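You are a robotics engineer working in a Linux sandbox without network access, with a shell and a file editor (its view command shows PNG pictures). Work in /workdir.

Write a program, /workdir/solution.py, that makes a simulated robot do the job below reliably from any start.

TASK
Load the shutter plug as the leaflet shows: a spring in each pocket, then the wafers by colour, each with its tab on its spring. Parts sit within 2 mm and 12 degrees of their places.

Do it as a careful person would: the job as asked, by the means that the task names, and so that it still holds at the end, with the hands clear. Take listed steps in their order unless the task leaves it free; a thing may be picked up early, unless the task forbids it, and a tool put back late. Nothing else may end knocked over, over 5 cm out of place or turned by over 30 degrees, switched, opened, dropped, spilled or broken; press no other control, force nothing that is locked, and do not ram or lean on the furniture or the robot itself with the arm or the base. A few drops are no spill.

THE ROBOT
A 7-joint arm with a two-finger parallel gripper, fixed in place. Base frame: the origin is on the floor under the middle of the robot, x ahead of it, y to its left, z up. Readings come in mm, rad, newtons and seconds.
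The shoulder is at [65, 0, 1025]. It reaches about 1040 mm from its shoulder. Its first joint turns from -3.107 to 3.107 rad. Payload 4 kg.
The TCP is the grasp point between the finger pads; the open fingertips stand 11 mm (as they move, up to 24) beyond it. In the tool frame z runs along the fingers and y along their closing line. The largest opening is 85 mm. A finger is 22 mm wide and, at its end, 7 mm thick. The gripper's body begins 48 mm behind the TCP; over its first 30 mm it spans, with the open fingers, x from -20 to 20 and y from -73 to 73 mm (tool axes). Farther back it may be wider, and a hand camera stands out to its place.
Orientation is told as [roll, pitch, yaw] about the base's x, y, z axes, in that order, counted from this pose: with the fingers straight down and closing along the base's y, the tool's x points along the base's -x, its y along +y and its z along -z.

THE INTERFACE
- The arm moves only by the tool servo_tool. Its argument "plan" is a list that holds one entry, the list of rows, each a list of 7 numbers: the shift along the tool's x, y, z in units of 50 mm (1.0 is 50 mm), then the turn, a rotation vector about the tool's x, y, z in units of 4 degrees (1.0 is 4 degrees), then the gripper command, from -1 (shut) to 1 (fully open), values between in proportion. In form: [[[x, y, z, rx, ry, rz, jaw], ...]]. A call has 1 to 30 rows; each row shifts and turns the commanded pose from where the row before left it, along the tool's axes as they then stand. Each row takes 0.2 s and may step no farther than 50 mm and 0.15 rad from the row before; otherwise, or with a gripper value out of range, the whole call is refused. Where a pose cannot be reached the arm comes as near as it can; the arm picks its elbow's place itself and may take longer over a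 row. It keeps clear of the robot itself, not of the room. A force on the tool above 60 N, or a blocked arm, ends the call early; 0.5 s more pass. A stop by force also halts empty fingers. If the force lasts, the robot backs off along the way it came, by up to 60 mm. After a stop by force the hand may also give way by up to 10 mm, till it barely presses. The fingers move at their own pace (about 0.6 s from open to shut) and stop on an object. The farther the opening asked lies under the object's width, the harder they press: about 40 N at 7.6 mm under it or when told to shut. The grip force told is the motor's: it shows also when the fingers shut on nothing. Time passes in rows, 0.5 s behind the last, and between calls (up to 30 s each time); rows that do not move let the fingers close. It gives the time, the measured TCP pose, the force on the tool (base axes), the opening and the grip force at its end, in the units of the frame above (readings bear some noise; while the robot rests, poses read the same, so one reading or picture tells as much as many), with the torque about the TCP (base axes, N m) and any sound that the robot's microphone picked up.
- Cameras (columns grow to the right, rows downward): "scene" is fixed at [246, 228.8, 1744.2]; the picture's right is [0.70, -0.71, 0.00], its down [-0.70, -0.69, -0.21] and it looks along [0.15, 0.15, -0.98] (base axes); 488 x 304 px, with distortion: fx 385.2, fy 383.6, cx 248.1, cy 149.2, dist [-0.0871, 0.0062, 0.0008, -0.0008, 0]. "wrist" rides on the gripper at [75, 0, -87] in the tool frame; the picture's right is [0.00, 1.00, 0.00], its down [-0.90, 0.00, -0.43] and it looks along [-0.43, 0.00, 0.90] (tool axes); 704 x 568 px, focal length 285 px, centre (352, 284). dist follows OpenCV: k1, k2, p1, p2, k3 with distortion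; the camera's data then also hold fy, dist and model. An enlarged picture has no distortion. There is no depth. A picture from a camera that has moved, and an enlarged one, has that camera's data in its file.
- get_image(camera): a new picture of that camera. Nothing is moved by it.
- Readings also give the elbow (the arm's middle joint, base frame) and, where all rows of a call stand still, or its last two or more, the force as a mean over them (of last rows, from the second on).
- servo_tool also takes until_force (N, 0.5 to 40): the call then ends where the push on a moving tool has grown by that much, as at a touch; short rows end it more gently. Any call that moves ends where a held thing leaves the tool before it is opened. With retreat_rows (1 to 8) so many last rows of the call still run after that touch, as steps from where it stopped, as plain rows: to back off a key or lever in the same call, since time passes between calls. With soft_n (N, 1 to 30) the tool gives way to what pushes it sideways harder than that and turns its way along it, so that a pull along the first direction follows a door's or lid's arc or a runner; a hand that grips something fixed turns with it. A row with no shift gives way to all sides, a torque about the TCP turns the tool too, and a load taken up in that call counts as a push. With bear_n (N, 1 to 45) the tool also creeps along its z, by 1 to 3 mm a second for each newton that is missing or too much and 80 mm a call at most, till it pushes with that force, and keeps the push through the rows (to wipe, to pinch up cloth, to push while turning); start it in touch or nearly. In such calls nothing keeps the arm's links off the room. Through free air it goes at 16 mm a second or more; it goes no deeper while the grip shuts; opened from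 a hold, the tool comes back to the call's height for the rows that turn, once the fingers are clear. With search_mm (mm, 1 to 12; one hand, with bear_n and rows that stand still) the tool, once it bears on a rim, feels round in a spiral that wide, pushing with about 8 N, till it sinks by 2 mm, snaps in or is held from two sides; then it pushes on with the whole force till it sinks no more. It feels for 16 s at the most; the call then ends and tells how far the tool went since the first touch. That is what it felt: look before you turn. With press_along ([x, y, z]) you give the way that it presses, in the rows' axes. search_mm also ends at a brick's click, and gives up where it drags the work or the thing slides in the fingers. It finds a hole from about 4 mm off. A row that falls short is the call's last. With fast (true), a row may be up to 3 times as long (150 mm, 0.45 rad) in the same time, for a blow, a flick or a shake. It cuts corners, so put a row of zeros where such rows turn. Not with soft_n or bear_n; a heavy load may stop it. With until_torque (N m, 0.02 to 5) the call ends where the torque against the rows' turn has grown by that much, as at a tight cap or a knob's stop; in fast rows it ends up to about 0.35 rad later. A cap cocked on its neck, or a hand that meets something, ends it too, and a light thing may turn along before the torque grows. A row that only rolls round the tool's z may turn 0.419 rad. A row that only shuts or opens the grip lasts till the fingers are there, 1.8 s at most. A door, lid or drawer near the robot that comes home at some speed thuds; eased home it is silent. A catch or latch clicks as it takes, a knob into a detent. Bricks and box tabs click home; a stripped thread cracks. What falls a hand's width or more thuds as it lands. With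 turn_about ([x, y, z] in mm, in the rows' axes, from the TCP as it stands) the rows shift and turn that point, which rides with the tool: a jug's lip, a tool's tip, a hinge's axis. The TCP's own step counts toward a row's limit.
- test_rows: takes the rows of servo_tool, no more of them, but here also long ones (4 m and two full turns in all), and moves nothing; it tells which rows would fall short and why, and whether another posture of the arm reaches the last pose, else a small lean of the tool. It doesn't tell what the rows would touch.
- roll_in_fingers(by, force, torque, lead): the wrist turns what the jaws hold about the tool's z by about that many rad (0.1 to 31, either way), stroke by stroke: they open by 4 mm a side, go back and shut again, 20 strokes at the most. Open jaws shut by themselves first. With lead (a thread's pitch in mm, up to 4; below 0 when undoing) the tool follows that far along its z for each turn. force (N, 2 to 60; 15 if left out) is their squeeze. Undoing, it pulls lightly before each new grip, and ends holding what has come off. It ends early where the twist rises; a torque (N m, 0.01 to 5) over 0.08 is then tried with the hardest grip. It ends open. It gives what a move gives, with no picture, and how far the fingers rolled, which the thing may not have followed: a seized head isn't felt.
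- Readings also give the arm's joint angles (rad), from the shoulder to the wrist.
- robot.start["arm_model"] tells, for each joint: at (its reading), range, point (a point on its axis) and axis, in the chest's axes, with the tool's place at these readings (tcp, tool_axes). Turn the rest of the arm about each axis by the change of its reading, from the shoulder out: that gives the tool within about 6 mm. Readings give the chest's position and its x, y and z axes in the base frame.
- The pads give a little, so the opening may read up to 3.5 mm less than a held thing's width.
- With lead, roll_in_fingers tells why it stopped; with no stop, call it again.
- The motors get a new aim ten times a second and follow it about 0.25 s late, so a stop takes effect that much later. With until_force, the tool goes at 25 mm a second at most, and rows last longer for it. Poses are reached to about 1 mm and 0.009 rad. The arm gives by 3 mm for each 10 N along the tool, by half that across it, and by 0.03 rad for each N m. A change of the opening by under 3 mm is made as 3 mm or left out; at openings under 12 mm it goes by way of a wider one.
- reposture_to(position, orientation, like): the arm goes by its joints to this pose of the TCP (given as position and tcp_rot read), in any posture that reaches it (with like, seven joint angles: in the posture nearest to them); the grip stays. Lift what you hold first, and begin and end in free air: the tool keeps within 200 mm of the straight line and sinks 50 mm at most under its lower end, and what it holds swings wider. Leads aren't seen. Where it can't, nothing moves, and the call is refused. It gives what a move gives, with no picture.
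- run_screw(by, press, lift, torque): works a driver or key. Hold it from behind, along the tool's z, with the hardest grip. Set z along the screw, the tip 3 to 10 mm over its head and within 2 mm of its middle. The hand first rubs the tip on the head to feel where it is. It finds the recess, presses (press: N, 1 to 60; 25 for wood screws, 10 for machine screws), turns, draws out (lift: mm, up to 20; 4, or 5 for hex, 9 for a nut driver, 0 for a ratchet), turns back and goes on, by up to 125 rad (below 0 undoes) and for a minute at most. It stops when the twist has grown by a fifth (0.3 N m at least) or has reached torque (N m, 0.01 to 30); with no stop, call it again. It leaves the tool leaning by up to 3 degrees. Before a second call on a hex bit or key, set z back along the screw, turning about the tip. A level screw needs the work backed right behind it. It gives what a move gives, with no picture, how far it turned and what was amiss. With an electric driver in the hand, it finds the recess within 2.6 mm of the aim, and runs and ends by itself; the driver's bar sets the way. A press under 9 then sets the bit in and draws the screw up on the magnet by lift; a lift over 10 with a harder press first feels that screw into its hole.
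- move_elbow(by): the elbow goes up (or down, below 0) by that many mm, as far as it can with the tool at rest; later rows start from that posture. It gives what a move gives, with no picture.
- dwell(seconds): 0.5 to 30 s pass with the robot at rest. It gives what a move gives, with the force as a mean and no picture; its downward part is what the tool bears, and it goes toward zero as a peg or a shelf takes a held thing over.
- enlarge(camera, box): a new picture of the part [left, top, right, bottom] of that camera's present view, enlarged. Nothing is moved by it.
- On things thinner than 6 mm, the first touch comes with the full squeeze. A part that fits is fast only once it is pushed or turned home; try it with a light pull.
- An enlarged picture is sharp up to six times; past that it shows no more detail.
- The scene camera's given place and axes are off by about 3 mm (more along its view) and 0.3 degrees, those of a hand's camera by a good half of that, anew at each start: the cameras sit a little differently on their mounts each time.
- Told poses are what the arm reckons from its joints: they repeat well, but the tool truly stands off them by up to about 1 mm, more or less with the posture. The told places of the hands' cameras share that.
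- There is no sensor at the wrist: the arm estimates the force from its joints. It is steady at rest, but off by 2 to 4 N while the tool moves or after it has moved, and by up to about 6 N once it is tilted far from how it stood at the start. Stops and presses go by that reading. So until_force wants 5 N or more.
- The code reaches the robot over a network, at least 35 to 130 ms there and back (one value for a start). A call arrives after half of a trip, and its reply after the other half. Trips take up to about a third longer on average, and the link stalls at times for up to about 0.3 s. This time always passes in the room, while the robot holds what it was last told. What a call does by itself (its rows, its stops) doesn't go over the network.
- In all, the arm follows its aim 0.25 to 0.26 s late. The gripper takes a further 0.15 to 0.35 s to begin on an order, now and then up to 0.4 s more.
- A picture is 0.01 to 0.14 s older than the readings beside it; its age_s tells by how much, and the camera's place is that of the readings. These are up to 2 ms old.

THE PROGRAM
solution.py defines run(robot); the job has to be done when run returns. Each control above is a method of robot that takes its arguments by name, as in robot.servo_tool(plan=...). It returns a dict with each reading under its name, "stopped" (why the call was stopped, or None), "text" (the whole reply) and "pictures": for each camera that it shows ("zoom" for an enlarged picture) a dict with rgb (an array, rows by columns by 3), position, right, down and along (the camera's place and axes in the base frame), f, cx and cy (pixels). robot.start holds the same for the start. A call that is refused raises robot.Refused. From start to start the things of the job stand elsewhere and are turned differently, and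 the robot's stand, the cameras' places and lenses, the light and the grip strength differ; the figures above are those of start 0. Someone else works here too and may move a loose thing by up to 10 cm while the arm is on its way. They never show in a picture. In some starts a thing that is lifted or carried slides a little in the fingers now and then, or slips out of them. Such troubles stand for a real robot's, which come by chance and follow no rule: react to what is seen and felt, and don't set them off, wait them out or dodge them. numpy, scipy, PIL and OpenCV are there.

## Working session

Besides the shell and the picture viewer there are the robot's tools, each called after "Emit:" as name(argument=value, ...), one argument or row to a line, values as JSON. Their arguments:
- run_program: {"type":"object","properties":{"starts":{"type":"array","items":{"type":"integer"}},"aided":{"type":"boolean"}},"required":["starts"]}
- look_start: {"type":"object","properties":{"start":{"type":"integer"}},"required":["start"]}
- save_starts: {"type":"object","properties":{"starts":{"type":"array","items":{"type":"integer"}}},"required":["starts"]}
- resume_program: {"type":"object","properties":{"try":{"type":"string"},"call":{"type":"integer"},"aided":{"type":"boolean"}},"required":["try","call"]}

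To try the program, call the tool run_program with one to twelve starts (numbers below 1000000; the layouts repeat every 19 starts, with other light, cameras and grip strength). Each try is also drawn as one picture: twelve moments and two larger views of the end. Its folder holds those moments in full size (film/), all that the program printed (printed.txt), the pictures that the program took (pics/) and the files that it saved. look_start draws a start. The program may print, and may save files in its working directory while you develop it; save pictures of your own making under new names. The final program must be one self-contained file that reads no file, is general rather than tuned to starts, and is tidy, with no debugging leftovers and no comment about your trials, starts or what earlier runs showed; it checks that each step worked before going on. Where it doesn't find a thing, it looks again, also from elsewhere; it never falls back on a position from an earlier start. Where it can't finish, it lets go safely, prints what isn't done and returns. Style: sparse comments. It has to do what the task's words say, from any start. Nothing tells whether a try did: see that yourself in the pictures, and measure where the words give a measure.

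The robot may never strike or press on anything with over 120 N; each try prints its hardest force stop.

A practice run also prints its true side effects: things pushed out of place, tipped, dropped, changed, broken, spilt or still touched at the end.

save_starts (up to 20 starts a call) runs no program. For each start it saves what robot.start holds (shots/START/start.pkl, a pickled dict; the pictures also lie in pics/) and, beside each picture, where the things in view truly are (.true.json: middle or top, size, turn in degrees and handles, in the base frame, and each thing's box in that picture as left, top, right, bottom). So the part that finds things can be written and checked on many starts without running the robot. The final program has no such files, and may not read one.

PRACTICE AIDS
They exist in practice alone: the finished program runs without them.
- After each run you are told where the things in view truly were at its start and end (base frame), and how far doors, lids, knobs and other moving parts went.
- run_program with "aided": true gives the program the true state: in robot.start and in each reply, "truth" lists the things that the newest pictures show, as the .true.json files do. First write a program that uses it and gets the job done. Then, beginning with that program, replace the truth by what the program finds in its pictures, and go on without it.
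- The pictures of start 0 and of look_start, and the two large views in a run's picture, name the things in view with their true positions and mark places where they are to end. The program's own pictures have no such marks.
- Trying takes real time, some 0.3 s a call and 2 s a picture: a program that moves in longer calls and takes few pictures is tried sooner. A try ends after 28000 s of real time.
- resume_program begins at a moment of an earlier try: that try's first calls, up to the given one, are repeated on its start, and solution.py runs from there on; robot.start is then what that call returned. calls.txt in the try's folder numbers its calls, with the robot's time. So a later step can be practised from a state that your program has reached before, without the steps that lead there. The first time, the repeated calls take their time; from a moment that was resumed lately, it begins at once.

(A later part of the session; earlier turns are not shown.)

View /tmp/m.png

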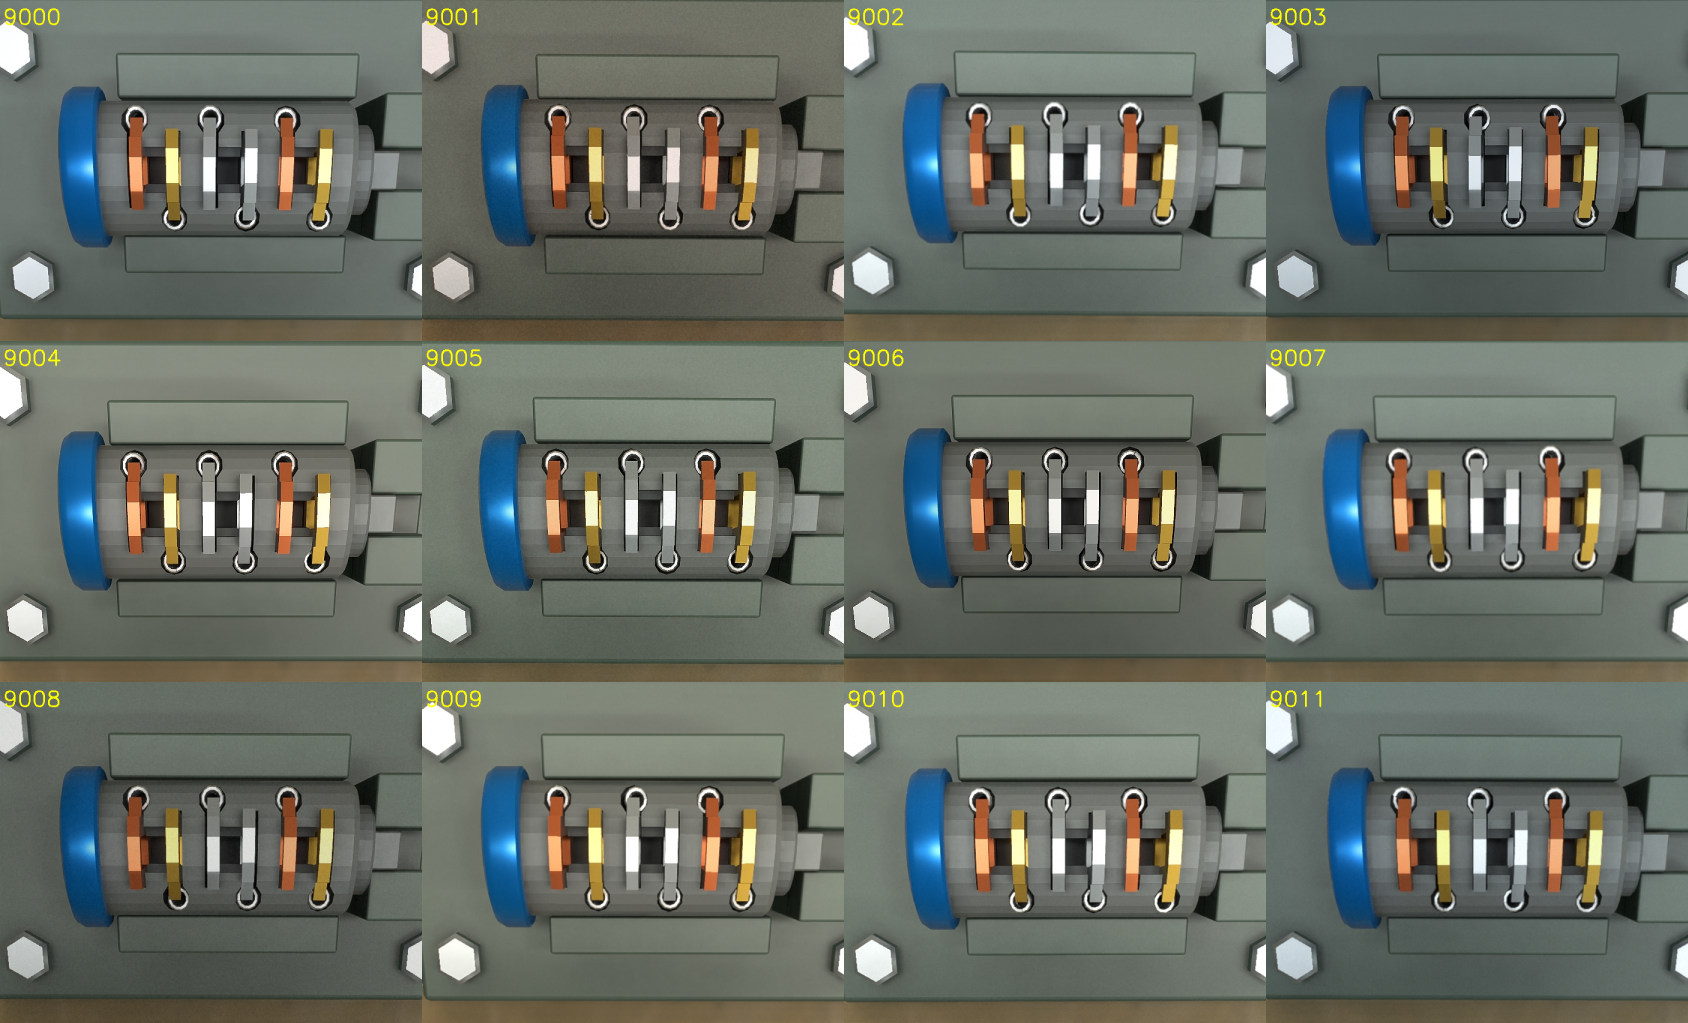

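View /tmp/m2.png

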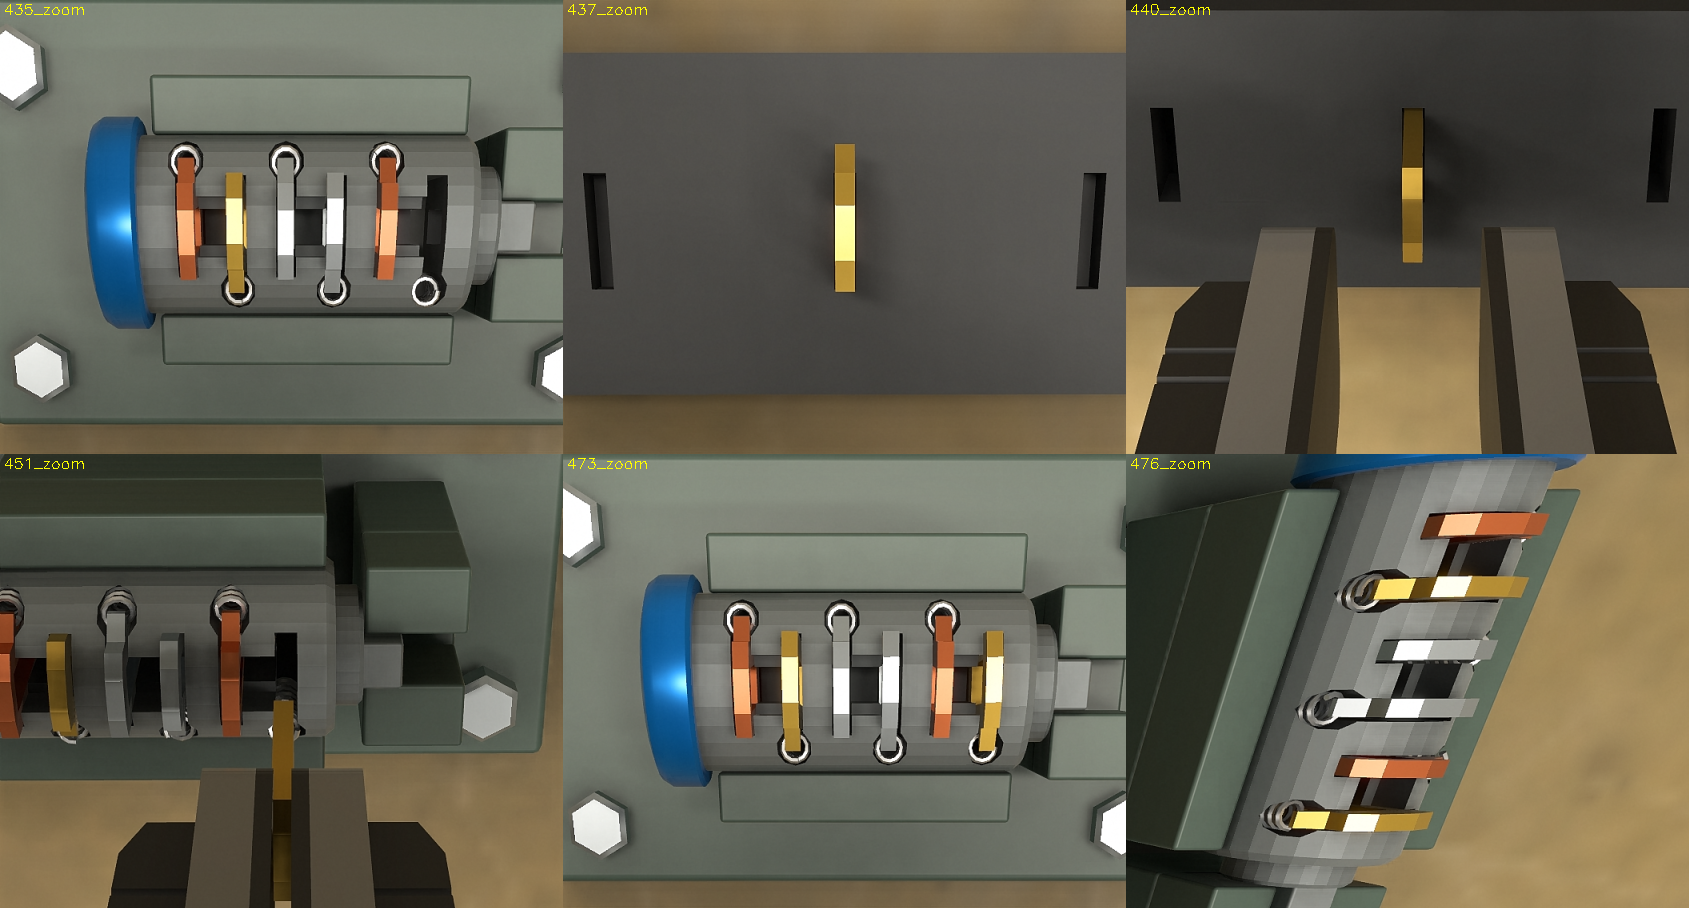

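```bash
cd /workdir && n=$(grep -n "^class Missed" solution.py | cut -d: -f1); echo $n; sed -n "640,1130p" solution.py
```

```text
681
        areas, lit, metal = self.show(middles[:1], turns[:1].as_matrix(), self.masks)
        return middles[0], turns[0].as_matrix(), (areas * lit * metal).sum() / (areas * lit).sum()

    def erase(self, body):
        for mask, cover in zip(self.masks, self.covers(body)):
            mask[cover > 0] = 0.3

    def colour(self, middle, turn):
        areas, lit, rgb = self.show(middle[None], turn[None], [flat.rgb for flat in self.flats])
        rgb = rgb[areas * lit > 0.4]
        return np.median(rgb[(rgb.max(1) <= max(240, rgb.max(1).min()))], axis=0)


SHOULDER, HAND, REACH = np.array([65.0, 0, 1025]), 309.5, 722.0
NEAREST, READY = 275.0, [380, 300, 1040]


def azimuth(point):
    return bearing(point - [60, 0, 0])


def bearing(direction):
    return np.degrees(np.arctan2(direction[1], direction[0]))


def stretch(p, R):
    """How far the wrist is from the shoulder, with the tool at this pose."""
    return np.linalg.norm(p - HAND * R[:, 2] - SHOULDER)


def within_reach(p, R, reach=REACH):
    """The place p, drawn in toward the robot as far as the arm needs."""
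    wrist = p - HAND * R[:, 2] - SHOULDER
    excess = np.hypot(*wrist[:2]) - np.sqrt(reach ** 2 - wrist[2] ** 2)
    return p - max(excess, 0) * unit(wrist * [1, 1, 0])


def jaw_for(gap):
    return gap / 42.5 - 1


class Missed(Exception):
    """A step did not work; it may be tried again."""


class Arm:
    """Moves the tool, keeps track of the commanded pose and takes pictures."""

    def __init__(self, robot):
        self.robot, self.mount, self.jaw = robot, CAM_AT, 1.0
        self.read(robot.start, sync=True)
        self.wide = robot.get_image(camera='wrist')['pictures']['wrist']

    def read(self, reply, sync=False):
        self.reply, self.gap = reply, reply['finger_gap']
        self.p = np.array(reply['position'], float)
        self.R = Rot.from_euler('xyz', reply['tcp_rot']).as_matrix() @ FLIP
        if sync or reply['stopped']:
            self.aim_p, self.aim_R = self.p.copy(), self.R.copy()

    def at(self, offset):
        return self.p + self.R @ np.asarray(offset, float)

    def yaw(self):
        return np.degrees(np.arctan2(-self.aim_R[0, 1], self.aim_R[1, 1]))

    def row(self, shift=(0, 0, 0), turn=(0, 0, 0)):
        shift, turn = np.round(shift, 1), np.round(turn, 1)
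        self.aim_p = self.aim_p + self.aim_R @ shift
        self.aim_R = self.aim_R @ Rot.from_rotvec(turn, degrees=True).as_matrix()
        return [float(v) for v in (*(shift / 50), *(turn / 4), self.jaw)]

    def send(self, rows, hold=2):
        rows = rows + [self.row()] * hold
        for k in range(0, len(rows), 30):
            self.read(self.robot.servo_tool(plan=[rows[k:k + 30]]))
            if self.reply['stopped']:
                raise Missed(self.reply['stopped'])

    def path(self, p, yaw=None, lean=0.0):
        p0, R0 = self.aim_p, self.aim_R
        turn, tilt = 0.0, np.zeros(3)
        if yaw is not None:
            # Turn the way round that keeps the last joint in its range.
            wrist = np.degrees(self.reply['joint angles'][6]) - 180 + azimuth(p0)
            now = wrist + wrap(self.yaw() - wrist)
            turn = azimuth(p) - 180 + wrap(yaw - azimuth(p) + 180) - now
            tilt = Rot.from_matrix(R0.T @ down(now, lean)).as_rotvec(degrees=True)
        count = int(np.ceil(max(1, np.linalg.norm(p - p0) / 45, np.hypot(turn, np.linalg.norm(tilt)) / 8)))
        rows = []
        for f in np.arange(1, count + 1) / count:
            R = rz(turn * f) @ R0 @ Rot.from_rotvec(tilt * f, degrees=True).as_matrix()
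            rows.append(self.row(self.aim_R.T @ (p0 + (p - p0) * f - self.aim_p),
                                 Rot.from_matrix(self.aim_R.T @ R).as_rotvec(degrees=True)))
        return rows

    def go(self, p, yaw=None, lean=0.0, over=None):
        """Moves through free air: straight, or up, across at no less than the height over, and down."""
        p, rows = np.asarray(p, float), []
        if over is not None:
            top = max(over, min(p[2], over + 170))
            if top - self.aim_p[2] > 2:
                rows += self.path(within_reach(np.append(self.aim_p[:2], top), self.aim_R)) + [self.row()]
            if top - p[2] > 2:
                above = within_reach(np.append(p[:2], top), down(yaw, lean))
                self.send(rows + self.path(above, yaw, lean))
                rows = []
                if self.astray():
                    self.send([], 5)
                if self.astray():
                    self.read(self.reply, sync=True)
                    self.go(above, yaw, lean)
                yaw = None
        for attempt in range(3):
            self.send(rows + self.path(p, yaw, lean), 2)
            rows = []
            if self.astray():
                self.send([], 5)
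            pressing = np.linalg.norm(self.reply['contact_force']) > 10
            if self.astray(4 if pressing else 12):
                if pressing:
                    self.send(self.path(self.p))
                self.read(self.reply, sync=True)
                if pressing or attempt or yaw is None:
                    raise Missed('the arm did not get there')
                continue
            off = self.R.T @ (self.p - self.aim_p)
            twist = Rot.from_matrix(self.aim_R.T @ self.R).as_rotvec()
            self.aim_p = self.aim_p + self.R @ (off - off.clip(-0.5, 0.5))
            self.aim_R = self.aim_R @ Rot.from_rotvec(twist - twist.clip(-0.0045, 0.0045)).as_matrix()
            if np.linalg.norm(self.p - p) < 1.6:
                break
        if np.linalg.norm(self.p - p) > 4:
            raise Missed('the arm did not get there')

    def astray(self, slack=4):
        twist = Rot.from_matrix(self.aim_R.T @ self.R).magnitude()
        return np.linalg.norm(self.p - self.aim_p) > slack or twist > 0.03

    def shift(self, x, y, z, step=3, hold=2):
        """A slow move by whole millimetres along the tool's axes; gives how far it fell short."""
        before, way = self.p, np.array([x, y, z], float)
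        count = int(np.ceil(abs(way).max() / step))
        marks = np.round(way * np.arange(count + 1)[:, None] / count)
        self.send([self.row(d) for d in np.diff(marks, axis=0)], hold)
        return way - self.R.T @ (self.p - before)

    def align(self, offset, goal):
        """Brings a point of the tool to the goal, level with it to a tenth of a millimetre.

        The motors take whole millimetres, so the rest is made by a short rise with the tool tilted.
        """
        before = self.p
        self.send([self.row((0.5, 0.5, 0.5))], 3)
        rows = [self.row(np.where(self.R.T @ (self.p - before) > 0.5, 0.2, -0.2))]
        for _ in range(3):
            miss = self.R.T @ (goal - self.at(offset))
            if not rows and abs(miss[:2]).max() < 0.25 and abs(miss[2]) < 0.75:
                break
            whole = np.round(miss)
            tilt = np.round(2 * np.degrees((miss - whole)[:2] / 10)) / 2
            turn = np.array([tilt[1], -tilt[0], 0])
            rows += [self.row((0, 0, -4)), self.row(turn=turn), self.row((0, 0, -10)), self.row(turn=-turn),
                     self.row(whole * [1, 1, 0]), self.row((0, 0, 10)), self.row((0, 0, 4 + whole[2]))]
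            self.send(rows, 3)
            rows = []
        self.aim_p = self.p.copy()

    def lower(self, *steps):
        """Goes on along the fingers step by step; False as soon as something holds the tool up."""
        short = 0.0
        for step in steps:
            short += self.shift(0, 0, step)[2]
            if short > 1.3:
                return False
        return True

    def touch(self, step, most, needed=True):
        """Goes on by equal steps, most mm at most, till something holds the tool up; it stays in light touch."""
        short, length = 0.0, np.linalg.norm(step)
        for _ in range(int(most / length)):
            short += self.shift(*step) @ step / length
            if short > 1.2:
                return self.send([self.row(-np.round(np.multiply(step, (short - 1.2) / length)))])
        if needed:
            raise Missed('nothing was touched')

    def touch_floor(self, step, offset, floor, slack=3):
        """Brings a point of the tool down on a floor of about known height; a touch that comes early is tried again."""
        self.touch(step, 12)
        if self.at(offset)[2] > floor + 1.2:
            self.touch(step, 12)
        if self.at(offset)[2] > floor + slack:
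            raise Missed('something is in the way of the fingers')

    def stroke(self, way):
        """Draws what the tool bears on that far along the tool's x, lifts off and comes back."""
        self.shift(way, 0, 0, 1)
        self.shift(0, 0, -7, 4)
        self.shift(-way, 0, 0)

    def rise(self, z):
        """Goes up toward this height, as far as the arm can."""
        self.send(self.path(within_reach(np.append(self.aim_p[:2], max(self.p[2], z)), self.aim_R, REACH + 10)), 4)
        self.read(self.reply, sync=self.astray())

    def unwind(self):
        """Brings the elbow back up if it has swung to the side."""
        if abs(self.reply['joint angles'][2]) > 0.7:
            self.rise(READY[2])
            if self.p[2] < READY[2] - 150:
                raise Missed('the arm does not rise')
            try:
                self.read(self.robot.reposture_to(position=READY, orientation=[0, 0, -1.57],
                                                  like=[0.75, 0.3, 0, 1.5, 0, 1.35, 0.8]), sync=True)
            except self.robot.Refused:
                pass

    def grip(self, gap):
        self.jaw = jaw_for(gap)
        self.send([], 6)

    def pinch(self, width):
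        """Shuts the fingers in steps, from about this width on, till they squeeze lightly; False if they never do."""
        for gap in np.arange(max(width - 3.5, 7), 6.5, -3.5):
            self.grip(gap)
            if self.gap > gap + 1.2:
                return self.gap < width + 2
        return False

    def look(self, point=None, width=118):
        """A picture from the hand camera; with a point, enlarged round it."""
        if point is None:
            pic = self.robot.get_image(camera='wrist')['pictures']['wrist']
        else:
            pic = self.zoom(self.R.T @ (point - self.p), width)
        return View(pic, self.at(self.mount), self.R @ CAM_AXES)

    def zoom(self, offset, width):
        size = np.array(self.wide['rgb'].shape[1::-1])
        box = np.round(width * size / size[0])
        corner = np.clip(np.round(View(self.wide, self.mount, CAM_AXES).px(offset) - box / 2), 0, size - box)
        reply = self.robot.enlarge(camera='wrist', box=[int(v) for v in (*corner, *(corner + box))])
        return reply['pictures']['zoom']


CODE = ('copper', 'brass', 'steel', 'steel', 'copper', 'brass')
SPRING_ORDER = (0, 2, 4, 1, 3, 5)
BENCH, HIGH_LOOK, TILE_LOOK, CLOSE_LOOK = 740.0, 390.0, 250.0, 190.0
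WAFER_SEAT, WAFER_GRIP, OVERHANG = 13.0, 9, 9.0
PLATE, PLATE_HEIGHT, BLUE_END = np.array([55, 31.5]), 8.0, -29.5
AJAR, LEAN, CORNER = 14.0, 68.2, np.array([-11.0, 0, TIP])
PAST_MIDDLE, LEAN_BACK = 1.3, -9.0
TILES = ((-100, 20), (-260, 20), (-260, -100), (-100, -100), (-100, -170), (60, -170), (60, -90), (-260, -170),
         (60, 20), (-400, 20), (-400, -100), (-260, 130), (220, -90), (220, 20), (220, -170), (-100, 130), (60, 130),
         (220, 130), (380, -130), (380, 0))


def tiles_round(x, y):
    return sorted(TILES, key=lambda tile: np.hypot(tile[0] - x, tile[1] - y))


def lean_for(point):
    """How far the hand has to lean outward to reach a point on the bench."""
    for lean in (0, 10, 20):
        R = down(azimuth(point) + 180, lean)
        if stretch(point - R @ [-8, 0, TIP + 15], R) < REACH + 4:
            return lean
    return 30


def finger_thickness(height):
    """A finger grows thicker above its tip."""
    return np.maximum(7.5, (height + 12) / 1.8)


class Unfinished(Exception):
    """The job cannot go on."""


class Job:
    def __init__(self, robot):
        self.robot, self.arm = robot, Arm(robot)
        self.bench, self.wood, self.rack, self.metals, self.askew = BENCH, None, None, {}, []
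        self.empty, self.felt, self.open, self.seated, self.right = list(range(6)), set(), list(range(6)), set(), set()
        self.held, self.missed, self.misses, self.presses, self.pushes = np.array([0, 0, TIP + 4]), None, 0, 0, 0
        self.chance = np.random.default_rng(0)
        self.search_for(glints, 10, TILES)

    def place(self, x, y, z):
        return self.plug + rz(self.yaw) @ [x, y, z]

    def move(self, point, offset, yaw, lean=0.0):
        """Takes a point of the tool over everything on the bench to the given place."""
        leaning = lean or self.arm.R[2, 2] > -0.99
        self.arm.go(point - down(yaw, lean) @ offset, yaw, lean, self.bench + (130 if leaning else 100))

    def look_down(self, point, height, yaw, width=118, aside=(0, 0)):
        camera = np.append(point[:2], self.bench + height) + down(yaw)[:, :2] @ aside
        tool, out = camera - down(yaw) @ self.arm.mount, rz(self.yaw)[:, 1]
        tool += max(NEAREST - (tool - SHOULDER) @ out, 0) * out
        self.move(within_reach(tool, down(yaw)), np.zeros(3), yaw)
        return self.arm.look(point if width else None, width)

    def overview(self, x=0, y=70):
        view = self.look_down(self.place(x, y, 0), HIGH_LOOK, self.yaw - 90, None)
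        return view, Map(view, self.place(0, 0, -AXIS_HEIGHT), self.yaw, (420, 260), 1.5)

    def hover(self, place):
        self.arm.go(within_reach(np.append(place[:2], READY[2]), FLIP), azimuth(place) - 180)

    def measure_mount(self, places):
        """Finds how the hand camera sits, over the first of these places where the shut fingers show clearly."""
        self.arm.jaw = -1.0
        for k, place in enumerate(places):
            self.hover(place)
            mount, share = find_mount(self.arm.zoom([11, 0, 3], 118))
            if share > 0.96 - 0.025 * k:
                self.arm.mount = mount
                return
        raise Missed('the fingers do not show clearly')

    def find_plug(self):
        arm = self.arm
        spots = cradle_spots(self.robot.get_image(camera='scene')['pictures']['scene'], BENCH)
        places = [spot + rz(azimuth(spot)) @ [x, y, 0] for spot in spots for x, y in ((40, 0), (90, 60), (90, -60))]
        places += [SHOULDER + rz(azimuth(arm.p) + turn) @ [600, 0, 0] for turn in (0, 35, 70, -35, -70)]
        arm.unwind()
        self.measure_mount(places)
        arm.grip(85)
        for place in places:
            self.hover(place)
            for ring in blue_spots(arm.look(), BENCH, place)[:6]:
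                view = arm.look(ring)
                self.plug, self.yaw, share = fit_plug(view, *rough_plug(view, ring), 12)
                if share > 0.6:
                    self.neutral = plug_grey(view, self.plug, self.yaw)
                    return
        raise Unfinished('the plug was not found')

    def measure_plug(self, yaw, reach=45):
        """Fits the plug from close by, with the hand turned as it will work there."""
        fits = []
        self.move(self.place(0, 0, 40), [10, 0, TIP], yaw)
        for height in (36, 24):
            self.arm.go(self.place(0, 0, height) - self.arm.R @ [10, 0, TIP])
            view = self.arm.look(self.place(0, 0, 10))
            fits.append(fit_plug(view, self.plug, self.yaw, reach, self.open))
        fits = [fit for fit in fits if fit[2] > 0.55]
        if not fits:
            raise Missed('the plug is not where it was')
        self.plug, self.yaw = np.mean([fit[0] for fit in fits], axis=0), np.mean([fit[1] for fit in fits])
        self.measured, self.bench = self.plug, self.plug[2] - AXIS_HEIGHT

    def plug_shift(self, view, x, ys, pockets):
        """How far the plug is off along and across its axis, by the best of the fits from these starts; its share."""
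        plug, _, share = max((fit_plug(view, self.place(x, y, 0), self.yaw, 0, self.open, pockets, True) for y in ys),
                             key=lambda fit: fit[2])
        return *(plug - self.plug) @ rz(self.yaw)[:, :2], share

    def follow_plug(self, view):
        """Corrects the plug's place from where the hand works; its cradle keeps it from moving far across."""
        x, y, share = self.plug_shift(view, 0, (0, -0.5, 0.5), self.open)
        across = (self.place(x, y, 0) - self.measured) @ rz(self.yaw)[:, 1]
        if share > 0.55:
            self.plug = self.place(x, y * (abs(across) < 1.1), 0)

    def get_bearings(self):
        self.find_plug()
        self.measure_plug(self.yaw)
        _, flat = self.overview()
        self.wood = Wood(flat.rgb[flat.away(self.place(0, -60, 0)) < 130], self.neutral)
        self.leaflet_room = room_map(flat, leaflet_area(flat, self.wood))
        self.front = front_edge(flat)
        self.cradle, self.ledge = self.plug.copy(), self.place(-PLATE[0], 0, PLATE_HEIGHT - AXIS_HEIGHT)

    def on_bench(self, point):
        return (point - self.plug) @ rz(self.yaw)[:, 1] > self.front + 8 and self.leaflet_room(point)[0] > -4

    def can_work(self, point, yaw, spare=7):
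        """Whether the hand, turned so, keeps clear of the leaflet and of the end of its last joint's range."""
        return self.leaflet_room(point + 100 * down(yaw)[:, 0])[0] > -25 and abs(wrap(yaw - azimuth(point))) >= spare

    def search_for(self, sign, apart, tiles):
        """Begins the search for a new kind of part."""
        self.sign, self.apart, self.tiles, self.rounds = sign, apart, list(tiles), 0
        self.spots, self.awkward, self.dismissed = [], [], []

    def survey(self, point):
        """Notes the places round a point that may hold a part of the kind that is being loaded."""
        view = self.look_down(point, TILE_LOOK, self.yaw - 90, 264)
        for spot in spots_in(view, self.bench, self.wood, self.sign, self.apart, 4 if self.rounds else 35):
            known = any(np.linalg.norm((spot - other)[:2]) < 10 for other in self.spots + self.awkward + self.dismissed)
            if not known and self.on_bench(spot) and not self.on_cradle(view.lift(spot, self.plug[2] + 8)):
                self.spots.append(spot)

    def survey_on(self, what):
        """Surveys the next part of the bench; when all were seen it begins anew, elsewhere and up to the leaflet."""
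        if self.tiles:
            point = self.place(*self.tiles.pop(0), -AXIS_HEIGHT)
            if self.leaflet_room(point)[0] > -60:
                self.survey(point)
            return
        self.rounds += 1
        if self.rounds > 3:
            raise Unfinished(f'no {what} was found')
        self.tiles = [(x + 30 * self.rounds, y - 20 * self.rounds) for x, y in TILES]
        self.dismissed, self.rack = [], None

    def on_cradle(self, points):
        return (abs((points - self.place(6.5, 0, 0)) @ rz(self.yaw)[:, :2]) < [35.5, 18]).all(-1)

    def beside_cradle(self, points):
        return (abs((points - self.cradle) @ rz(self.yaw)[:, :2]) > PLATE + 4).any(-1)

    def sight_spring(self, spot):
        """Finds a spring from above: (view, point, yaw, floor), or None."""
        self.arm.jaw = jaw_for(AJAR)
        floor = np.append(spot[:2], self.bench)
        view = self.look_down(floor, CLOSE_LOOK, self.yaw - 90)
        found = spring_at(view, floor, 11, self.wood)
        if found is None:
            return None
        point, yaw = found
        rise = min(self.cradle_height(point), PLATE_HEIGHT)
        if self.wood.other(Map(view, point, 0, 12, 0.4)).mean() > 0.45:
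            aside = self.look_down(point, CLOSE_LOOK, self.yaw - 90, aside=(0, 35))
            again = spring_at(aside, np.append(point[:2], self.bench), 11, self.wood)
            if again:
                seen = height_of(view, point, aside, again[0]) - point[2]
                rise = seen if rise + 4 < seen < 45 else rise
        return view, view.lift(point, point[2] + rise), yaw, self.bench + rise

    def things_near(self, view, point, floor):
        """Points on the tops of what stands round a spring."""
        flat = Map(view, np.append(point[:2], floor), 0, 45, 0.25)
        tops = self.bench + self.cradle_height(flat.points)
        if floor == self.bench:
            tops[flat.wider_than(self.wood.other(flat), 6) & self.beside_cradle(flat.points)] += RACK_HEIGHT
        for spot in self.spots + self.awkward:
            if np.linalg.norm((spot - point)[:2]) > 7:
                tops[(flat.away(spot) < 4) & (tops < floor + 3)] = floor + SPRING_TOP
        return np.dstack([flat.points[..., :2], tops])[(tops > floor + 3) & (flat.away(point) > 3)][::3]

    def best_grip(self, things, tips, grips):
        """The best of these grips (yaw, the part's x in the tool, opening, cost), as (room, yaw, x, opening)."""
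        things, rated = things - tips, []
        thickness = finger_thickness(things[:, 2])
        for yaw, x, opening, cost in grips:
            along, across = abs(things @ down(yaw)[:, :2] + [x, 0]).T
            room = np.maximum(along - 11, across - opening / 2 - thickness).min(initial=4)
            tool = tips - x * down(yaw)[:, 0]
            merit = room + 2 * min(room - 1, 0) - 0.004 * abs(wrap(yaw - self.yaw)) - cost
            if self.can_work(tool, yaw, 0):
                rated.append((merit + self.can_work(tool, yaw), room, yaw, x, opening))
        if not rated:
            raise Missed('the leaflet is in the way')
        return max(rated)[1:]

    def free_place(self):
        """A clear place on the bench, and a yaw at which the hand can lean over there."""
        _, flat = self.overview(0, -20)
        large = flat.wider_than(self.wood.other(flat), 8)
        things = large | (self.wood.metal(flat) > 0.8)
        for spot in self.spots + self.awkward:
            things |= flat.away(spot) < 4
        room = room_map(flat, things | ~flat.seen)
        knuckle_room = room_map(flat, large & ((flat.points - self.plug) @ rz(self.yaw)[:, 1] > self.front + 5))
        hand = np.array([(u, v, 0) for u in range(-170, 21, 10) for v in (-20, 0, 20)])
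        knuckles = np.array([(u, v, 0) for u in range(-110, -59, 10) for v in (-32, 32)])
        places = [(self.place(x, y, -AXIS_HEIGHT), self.yaw + turn) for x in range(-160, 161, 20)
                  for y in np.arange(min(self.front + 45, -70), -50, 10) for turn in (0, 180)]

        def merit(place):
            point, level, R = place[0], down(place[1]), down(place[1], LEAN)
            x, y, _ = (point - self.plug) @ rz(self.yaw)
            clear = min(room(point + hand @ level.T).min(), knuckle_room(point + knuckles @ level.T).min(), 30)
            return (clear + 0.2 * min(y - self.front, 75) - 0.03 * np.hypot(x, y + 90)
                    - 10 * max(stretch(point - R @ CORNER, R) - REACH + 5, 0))

        return max(places, key=merit)

    def check_hold(self, width, slack=0.8):
        if abs(self.arm.gap - width) > slack:
            raise Missed('the fingers do not hold the part')

    def take_standing(self, view, top, floor, lean=0.0):
        """Takes up a standing spring by its top; gives its foot's place in the tool."""
        arm, foot = self.arm, top - SPRING_TOP * UP
        yaws = azimuth(top) + np.arange(165, 196, 3) if lean else self.yaw + np.arange(0, 360, 3)
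        things = self.things_near(view, top, floor)
```

```bash
cd /workdir && sed -n "1131,1500p" solution.py
```

```text
        room, yaw, _, _ = self.best_grip(things, top - 6.5 * UP, [(yaw, 7.5, AJAR, 0) for yaw in yaws])
        back = 4 if room < 2.5 else 0
        offset = np.array([np.clip(8.5 - room, 7.5, 9.3) + back, 0, TIP + 6.5 - SPRING_TOP])
        up = -down(yaw, lean)[:, 2]
        self.move(top + 20 * up, offset, yaw, lean)
        arm.align(offset, top + 16 * up)
        if not arm.lower(6, 10):
            raise Missed('something is in the way of the fingers')
        if back:
            arm.shift(back, 0, 0)
        held = self.held = arm.R.T @ (foot - arm.p) * [1, 0, 1]
        arm.grip(0)
        self.check_hold(4.0)
        arm.shift(0, 0, -15, 5, 0)
        return held

    def set_down(self, place, held, yaw, lean=0.0, over=True):
        """Sets what is held on the bench, with the tool's point held at that place, and lets go."""
        arm, R = self.arm, down(yaw, lean)
        if over:
            self.move(place + 35 * UP, held, yaw, lean * (lean < 40))
        arm.go(place + 25 * UP - R @ held, yaw, lean)
        arm.go(place + 6 * UP - R @ held)
        arm.touch(np.round(-2.2 * R[2]), 30)
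        if lean > 40:
            arm.shift(2, 0, -1)
            arm.grip(arm.gap - 1.5)
            arm.grip(arm.gap + 1.6)
        arm.grip(arm.gap + 10)
        arm.shift(0, 0, -25, 5)

    def lay_out(self, view, middle, yaw, floor, place, heading):
        """Moves a lying spring to a place, its length along the heading. Where it lies close, the grip is aslant."""
        arm, grips = self.arm, []
        things, under = self.things_near(view, middle, floor), np.append(middle[:2], floor)
        width = lambda turn: abs(rz(turn - yaw)[:2, 0]) @ [4, 11]
        for turn in (*(yaw + np.arange(0, 360, 90)), *(self.yaw + np.arange(0, 360, 5))):
            skew, wide = abs((turn - yaw + 45) % 90 - 45), max(width(turn) + 8, AJAR)
            for x in (0, 3, -3, 5, -5, 7, -7, 8, -8, 9, -9, 10, -10):
                cost = 0.02 * abs(x) - 0.2 * width(turn) + skew / 15 + 1.5 * max(abs(x) + min(skew / 10, 3) - 8, 0)
                cost += self.chance.uniform(0, 0.1 * self.misses)
                grips += [(turn, x, wide, cost), (turn, x, wide - 4, cost + 1.5)]
        room, turn, x, opening = self.best_grip(things, under, grips)
        if room < -2.5:
            raise Missed('the fingers have no room at the spring')
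        held = self.held = np.array([x, 0, TIP])
        back = np.sign(x) * 2 * (room < 1.5 and abs(x) > 6)
        steps = [7] * int(np.ceil((things[:, 2].max(initial=floor + 7) - floor - 1) / 7))
        arm.jaw = jaw_for(opening)
        self.move(under + (sum(steps) + 11) * UP, held + [back, 0, 0], turn)
        arm.align(held + [back, 0, 0], under + (sum(steps) + 5) * UP)
        if not arm.lower(*steps):
            raise Missed('something is in the way of the fingers')
        if back:
            arm.shift(back, 0, 0)
        arm.touch_floor((0, 0, 2), held, floor, 3 if floor == self.bench else 5)
        if width(turn) > 6:
            arm.grip(width(turn) - 5)
        # A spring that is not held by its ends may turn square between the fingers.
        if width(turn) <= 6 or arm.gap < width(turn) - 3.5:
            arm.grip(0)
        self.check_hold(7.5, 4.7)
        arm.shift(0, 0, -3 - sum(steps), 3, 0)
        self.set_down(place, held, heading + (turn - yaw) * (arm.gap > 5))

    def take_by_corner(self, point, heading, width):
        """Grips a lying part with the hand leaning far over, the fingers' lower corners at a point of the bench."""
        arm = self.arm
        arm.jaw = jaw_for(max(width + 8, AJAR))
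        self.move(point + 25 * UP, CORNER, heading, LEAN)
        arm.align(CORNER, point + 12 * UP)
        arm.shift(-8, 0, 3)
        arm.touch_floor((-2, 0, 1), CORNER, self.bench)
        arm.grip(max(width - 5, 0))
        self.check_hold(width, 1.8)
        arm.shift(25, 0, -10, 4)

    def set_right(self, spot):
        """Stands a lying, raised or far spring on a clear part of the bench."""
        self.arm.unwind()
        place, heading = self.free_place()
        found = self.sight_spring(spot)
        if found is None:
            return
        view, point, yaw, floor = found
        if yaw is None:
            lean = lean_for(point)
            self.set_down(place, self.take_standing(view, point, floor, lean), heading, lean)
        else:
            self.lay_out(view, point, yaw, floor, place, heading)
        self.spots.insert(0, place)
        self.arm.unwind()
        found = yaw is not None and self.sight_spring(place)
        if not found or found[2] is None:
            return
        skew = (found[2] - heading + 90) % 180 - 90
        if abs(skew) > 25:
            return
        heading += skew
        middle, R = np.append(found[1][:2], self.bench), down(heading, LEAN)
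        # The pads have to cover the spring's middle, or they squeeze it out.
        self.take_by_corner(middle + PAST_MIDDLE * down(heading)[:, 0], heading, 4)
        foot = CORNER + R.T @ ((5.5 - PAST_MIDDLE) * down(heading)[:, 0] + 2 * UP)
        self.set_down(place, foot, heading, LEAN_BACK, False)

    def fetch_spring(self, wanted):
        """Takes up a spring; those that stand on the bench within easy reach come first."""
        while True:
            if self.spots:
                spot = self.spots.pop(0)
                found = self.sight_spring(spot)
                if found:
                    view, point, yaw, floor = found
                    if yaw is None and floor == self.bench and not lean_for(point):
                        return self.take_standing(view, point, floor)
                    if all(np.linalg.norm(point - other) > 4 for other in self.awkward):
                        self.awkward.append(point)
            elif self.awkward and (len(self.awkward) >= wanted or not self.tiles):
                self.set_right(self.awkward.pop(0))
            else:
                self.survey_on('further spring')

    def seat_spring(self, slot, held):
        """Lowers the spring just outside its pocket, draws it in against the pocket's wall and lets it down."""
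        arm, side = self.arm, side_of(slot)
        goal = lambda: self.place((slot - 2.5) * PITCH, side * (POCKET_Y + 1.4), 13.9)
        self.move(goal() + 14 * UP, held, self.yaw)
        self.check_hold(4.0)
        self.follow_plug(arm.look(self.place(0, 0, 10), 130))
        for along in (0, 0.6, -0.6, 1.2, -1.2):
            arm.align(held + [along, 0, 0], goal())
            if arm.lower(6):
                arm.shift(0, -2 * side, 0)
                if side * (arm.at(held) - self.plug) @ rz(self.yaw)[:, 1] > POCKET_Y - 0.1:
                    arm.shift(0, -side, 0)
                if arm.lower(3) or arm.at(held)[2] < self.plug[2] + 5.8:
                    arm.grip(AJAR)
                    arm.shift(0, 0, -20, 5, 0)
                    return
            arm.shift(0, 0, -round(goal()[2] - arm.at(held)[2] + 2))
            self.check_hold(4.0)
        raise Missed('the spring does not go into its pocket')

    def inspect(self, yaw):
        """Looks straight down on the plug, which may have slid in its cradle; gives the picture and its place there."""
        self.arm.jaw = jaw_for(AJAR)
        for width in (160, 264, 160):
            view = self.look_down(self.place(-3, 0, 9), CLOSE_LOOK, yaw, width)
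            slid = slid_by(view, self.plug, self.yaw)
            if slid is None:
                continue
            x, y, share = self.plug_shift(view, slid, np.arange(-3, 3.1, 0.6), range(6))
            if share < 0.25 and abs(slid) > 2:
                continue
            plug = self.place(x, y, 0) if share > 0.4 else self.place(slid, 0, 0)
            self.plug = self.place(slid * (abs(slid) > 0.7), 0, 0)
            if width == 160:
                return view, plug
        raise Missed('the plug is not seen clearly')

    def reseat_spring(self, slot):
        """Feels for a spring that stands out of its pocket and, if there is one, puts it in anew."""
        arm, offset = self.arm, np.array([7.5, 0, TIP])
        mouth = self.place((slot - 2.5) * PITCH, side_of(slot) * POCKET_Y, PLUG_R + 0.7)
        arm.jaw = jaw_for(AJAR)
        self.move(mouth + 16 * UP, offset, self.yaw)
        arm.align(offset, mouth + 12 * UP)
        arm.lower(6, 3, 3)
        self.held = offset + [0, 0, 7]
        arm.grip(0)
        arm.shift(0, 0, -15, 5, 0)
        if arm.gap > 2:
            self.seat_spring(slot, self.held)
        else:
            self.felt.add(slot)

    def clear_spring(self, view, ignore):
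        """Takes away a spring that lies on the plug or its cradle; False if there is none."""
        arm = self.arm
        middle, yaw, score = coil_at(view, self.place(3, 0, 4), 36, self.wood, ignore)
        if score < 0.06 or not self.on_cradle(middle):
            return False
        aside = self.look_down(self.place(-3, 0, 9), CLOSE_LOOK, self.yaw, 200, (-40, 0))
        height = height_of(view, middle, aside, coil_at(aside, middle, 12, self.wood, ignore)[0]) - self.bench
        if 0 < height < 28:
            self.spots.append(view.lift(middle, self.bench + PLATE_HEIGHT))
            return False
        line = np.linspace(-5.5, 5.5, 12)[:, None] * rz(yaw)[:, 0]
        floors = self.cradle_height(middle + line)
        line += view.lift(middle, self.bench + np.median(floors) + 2)
        line[:, 2] += (floors - np.median(floors)).clip(0)
        body = (line[:, None] + 2 * np.vstack([rz(yaw).T[1:], -rz(yaw).T[1:]])).reshape(-1, 3)
        things = Map(view, middle, 0, 45, 1.0).points.reshape(-1, 3)
        things[:, 2] = self.bench + self.cradle_height(things)
        grips = []
        for turn, x in product(range(0, 360, 90), range(-12, 13)):
            depth, tips, width = self.grip_from_above(things, body, yaw + turn, x, True)
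            merit = min(depth, 4) - abs(x) / 8 - width / 5 + self.chance.uniform(0, 0.2 * self.misses)
            grips.append((merit, tips, width, yaw + turn))
        _, tips, width, yaw = max(grips, key=lambda grip: grip[0])
        place, heading = self.free_place()
        self.reach_round(body, tips, width, yaw)
        arm.grip(max(width - 5, 0))
        self.check_hold(width, 1.8)
        arm.shift(0, 0, -15, 3, 0)
        self.set_down(place, self.held, heading)
        self.spots.insert(0, place)
        return True

    def next_spring(self):
        """Loads one more spring; False when all are in."""
        view, plug = self.inspect(self.yaw)
        states = pocket_states(view, plug, self.yaw, self.open, self.wood)
        empty = self.empty = [slot for slot in SPRING_ORDER if states.get(slot) == 'empty']
        perched = [slot for slot in SPRING_ORDER if states.get(slot) == 'perched' and slot not in self.felt]
        if not perched and not empty:
            return False
        loaded = [(slot, POCKET_Y, 7.5) for slot in range(6) if states.get(slot, 'filled') == 'filled']
        loaded += [(slot, y, 12) for slot in self.seated for y in (-4, 0, 4)]
        loaded = [plug + rz(self.yaw) @ [(slot - 2.5) * PITCH, side_of(slot) * y, z] for slot, y, z in loaded]
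        if self.clear_spring(view, loaded):
            return True
        if perched:
            self.reseat_spring(perched[0])
        else:
            self.felt.discard(empty[0])
            self.seat_spring(empty[0], self.fetch_spring(len(empty)))
        return True

    def repeat(self, step):
        """Repeats a step till it finds nothing left to do."""
        self.misses = 0
        while self.misses < 30 and self.arm.reply['t'] < 6000:
            try:
                if self.missed is not None:
                    self.recover()
                if not step():
                    return
            except (Missed, ValueError, self.robot.Refused) as miss:
                print('Trying again:', miss)
                self.misses += 1
                if self.missed is None:
                    self.missed = self.arm.p
        raise Unfinished('too many attempts failed')

    def let_go(self):
        """Backs off and puts down what is still held."""
        arm = self.arm
        arm.read(arm.reply, sync=True)
        arm.rise(arm.p[2] + 25)
        if arm.gap > 1 and arm.reply['grasp_force'] > 5:
            arm.unwind()
            self.missed, heading = self.free_place()
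            self.set_down(self.missed, self.held, heading)

    def recover(self):
        """Frees the hand after a miss and looks for what may have fallen there."""
        self.let_go()
        self.arm.unwind()
        self.dismissed, self.rack = [], None
        if self.wood:
            self.survey(self.missed)
            self.spots.sort(key=lambda spot: np.linalg.norm((spot - self.missed)[:2]))
        self.missed = None

    def find_rack(self):
        self.arm.jaw, self.metals = 1.0, {}
        for x, y in ((80, 40), (120, 130), (80, -60), (-120, 40)):
            view, _ = self.overview(x, y)
            self.rack = find_rack(view, self.place(80, -40, RACK_HEIGHT - AXIS_HEIGHT), self.wood)
            if self.rack:
                centre, yaw = self.rack
                self.rack = centre, self.yaw + (yaw - self.yaw + 90) % 180 - 90
                return
        raise Unfinished('the wafer rack was not found')

    def racked_wafer(self, metal):
        """(top, direction of the tab) of a wafer of this metal in the rack, or None; one that is askew is set aside."""
        if self.rack is None:
            self.find_rack()
        self.arm.jaw = jaw_for(AJAR)
        for k in sorted(range(6), key=lambda k: self.metals.get(k) != metal):
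            if self.metals.get(k, metal) != metal:
                continue
            centre, yaw = self.rack
            along = [(k - 2.5) * RACK_PITCH, 0, WAFER_TOP - RACK_HEIGHT]
            top = centre + rz(yaw) @ along
            found = wafer_from_above(self.look_down(top, CLOSE_LOOK, yaw - 90), top, yaw)
            self.metals[k] = found and found[3]
            if found:
                top, yaw, tab = found[:3]
                self.rack = top - rz(yaw) @ along, yaw
                if self.metals[k] == metal:
                    self.metals[k] = None
                    if tab and all(np.linalg.norm(top - other) > 3 for other in self.askew):
                        return top, tab * rz(yaw)[:, 1]
                    return self.pull_wafer(top, yaw)

    def cradle_height(self, points):
        """How high the cradle, the plug and its wafers stand over the bench at these places."""
        x, y, _ = np.moveaxis((points - self.cradle) @ rz(self.yaw), -1, 0)
        along, y = (points - self.plug) @ rz(self.yaw)[:, 0], abs(y)
        barrel = lambda radius: (y < radius) * (AXIS_HEIGHT + np.sqrt(np.maximum(radius ** 2 - y ** 2, 0)))
        plate = PLATE_HEIGHT * (abs(x) < PLATE[0]) * (y < PLATE[1])
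        bolts = 12.5 * (np.hypot(abs(x) - 46, y - 22.5) < 5.3)
        walls = AXIS_HEIGHT * (abs(x - 2.2) < 20) * (y < 17.5)
        fork = 41 * (abs(x - 30) < 9) * (y < 11.5)
        wafers = (AXIS_HEIGHT + WAFER_SEAT) * np.isin(np.round(along / PITCH + 2.5), list(self.seated)) * (y < 6)
        return np.maximum.reduce([plate, bolts, walls, fork, wafers, barrel(PLUG_R) * (abs(along) < 23),
                                  barrel(13.3) * (abs(along + 26) < 3.5)])

    def sight_wafer(self, near, reach, metals, over=0):
        """Finds a loose wafer of one of these metals from three sides: (things round it, body, axes), or None."""
        self.arm.jaw = jaw_for(AJAR)
        views = [self.look_down(near, CLOSE_LOOK, self.yaw - 90, 190, aside) for aside in ((0, 0), (85, 85), (85, -85))]
        seen = Outlines(views, near, self.bench, self.wood)
        for _ in range(3):
            seeds = seen.seeds(reach)
            seeds = seeds[seeds[:, 2] > over]
            if len(seeds) < 20:
                break
            middle, turn, share = seen.fit(seeds)
            body = WAFER @ turn.T + middle
            if share < 0.72:
                break
            tops, others = self.things_round(seen, body)
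            floors = tops[cKDTree(tops[:, :2]).query(body[:, :2], 21)[1], 2]
            under_ring = ((body - self.plug) @ rz(self.yaw)[:, 0] < -17) & (body[:, 2] < self.plug[2] - 13)
            sunk = ((floors.min(1) > body[:, 2] + 3) & ~(under_ring & self.on_cradle(body))).mean() > 0.12
            sure = share > 0.9 or middle[2] < self.bench + 22
            if sure and not sunk and metal_of(seen.colour(middle, turn), self.neutral) in metals:
                # A wafer that seems to lie a little under its support lies on it.
                under = np.median(floors[:, 0]) + 1 - middle[2]
                return np.vstack([tops, others]), body + under * (0 < under < 4) * UP, turn
            seen.erase(body)

    def things_round(self, seen, body):
        """Points round a wafer: on the tops of bench, cradle and racks, and on other wafers."""
        flat = Map(seen.views[0], np.append(body.mean(0)[:2], self.bench + RACK_HEIGHT), 0, 45, 1.0)
        racks = flat.wider_than(flat.closed(flat.wider_than(self.wood.other(flat), 8), 16), 12)
        racks &= self.beside_cradle(flat.points)
        tops, others = flat.points.copy(), seen.others(body)
        tops[..., 2] = self.bench + np.where(racks, RACK_HEIGHT, self.cradle_height(tops))
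        return tops.reshape(-1, 3), others[self.beside_cradle(others)]

    def grip_from_above(self, things, body, yaw, x, faces):
        """Plans a grip from above with the part's middle at the tool's x: (depth, place of the tips, width)."""
        R = down(yaw)
        origin = body.mean(0) - x * R[:, 0]
        between = abs((body - origin) @ R[:, 0]) < 11
        if between.mean() < 0.3 or not self.can_work(origin, yaw):
            return -99, origin, 0
        body = body[between]
        across = (body - origin) @ R[:, 1]
        origin, width = origin + (across.max() + across.min()) / 2 * R[:, 1], np.ptp(across)
        along, out = abs((things - origin) @ R[:, :2]).T
        swept = (along < 12.5) & (out > min(width, 14) / 2 - 1)
        # Above its tip a finger grows thicker.
        out = out - max(width + 6, AJAR) / 2
        clear = things[:, 2] - np.where(out < 8.5, 0, 1.8 * out - 12)
        tips = max(clear[swept].max(initial=self.bench), body[:, 2].min(), body[:, 2].max() - 12)
        sides = [body] if faces else [body[across < across.min() + 1], body[across > across.max() - 1]]
        return min(side[:, 2].max() for side in sides) - tips, np.append(origin[:2], tips), width

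    def reach_round(self, body, tips, width, yaw):
        """Brings the open fingers down on both sides of a loose part, as far as they can go."""
        arm, over = self.arm, np.append(tips[:2], body[:, 2].max() + 4)
        arm.jaw = jaw_for(max(width + 6, AJAR))
        self.move(over + 6 * UP, [0, 0, TIP], yaw)
        arm.align([0, 0, TIP], over)
```

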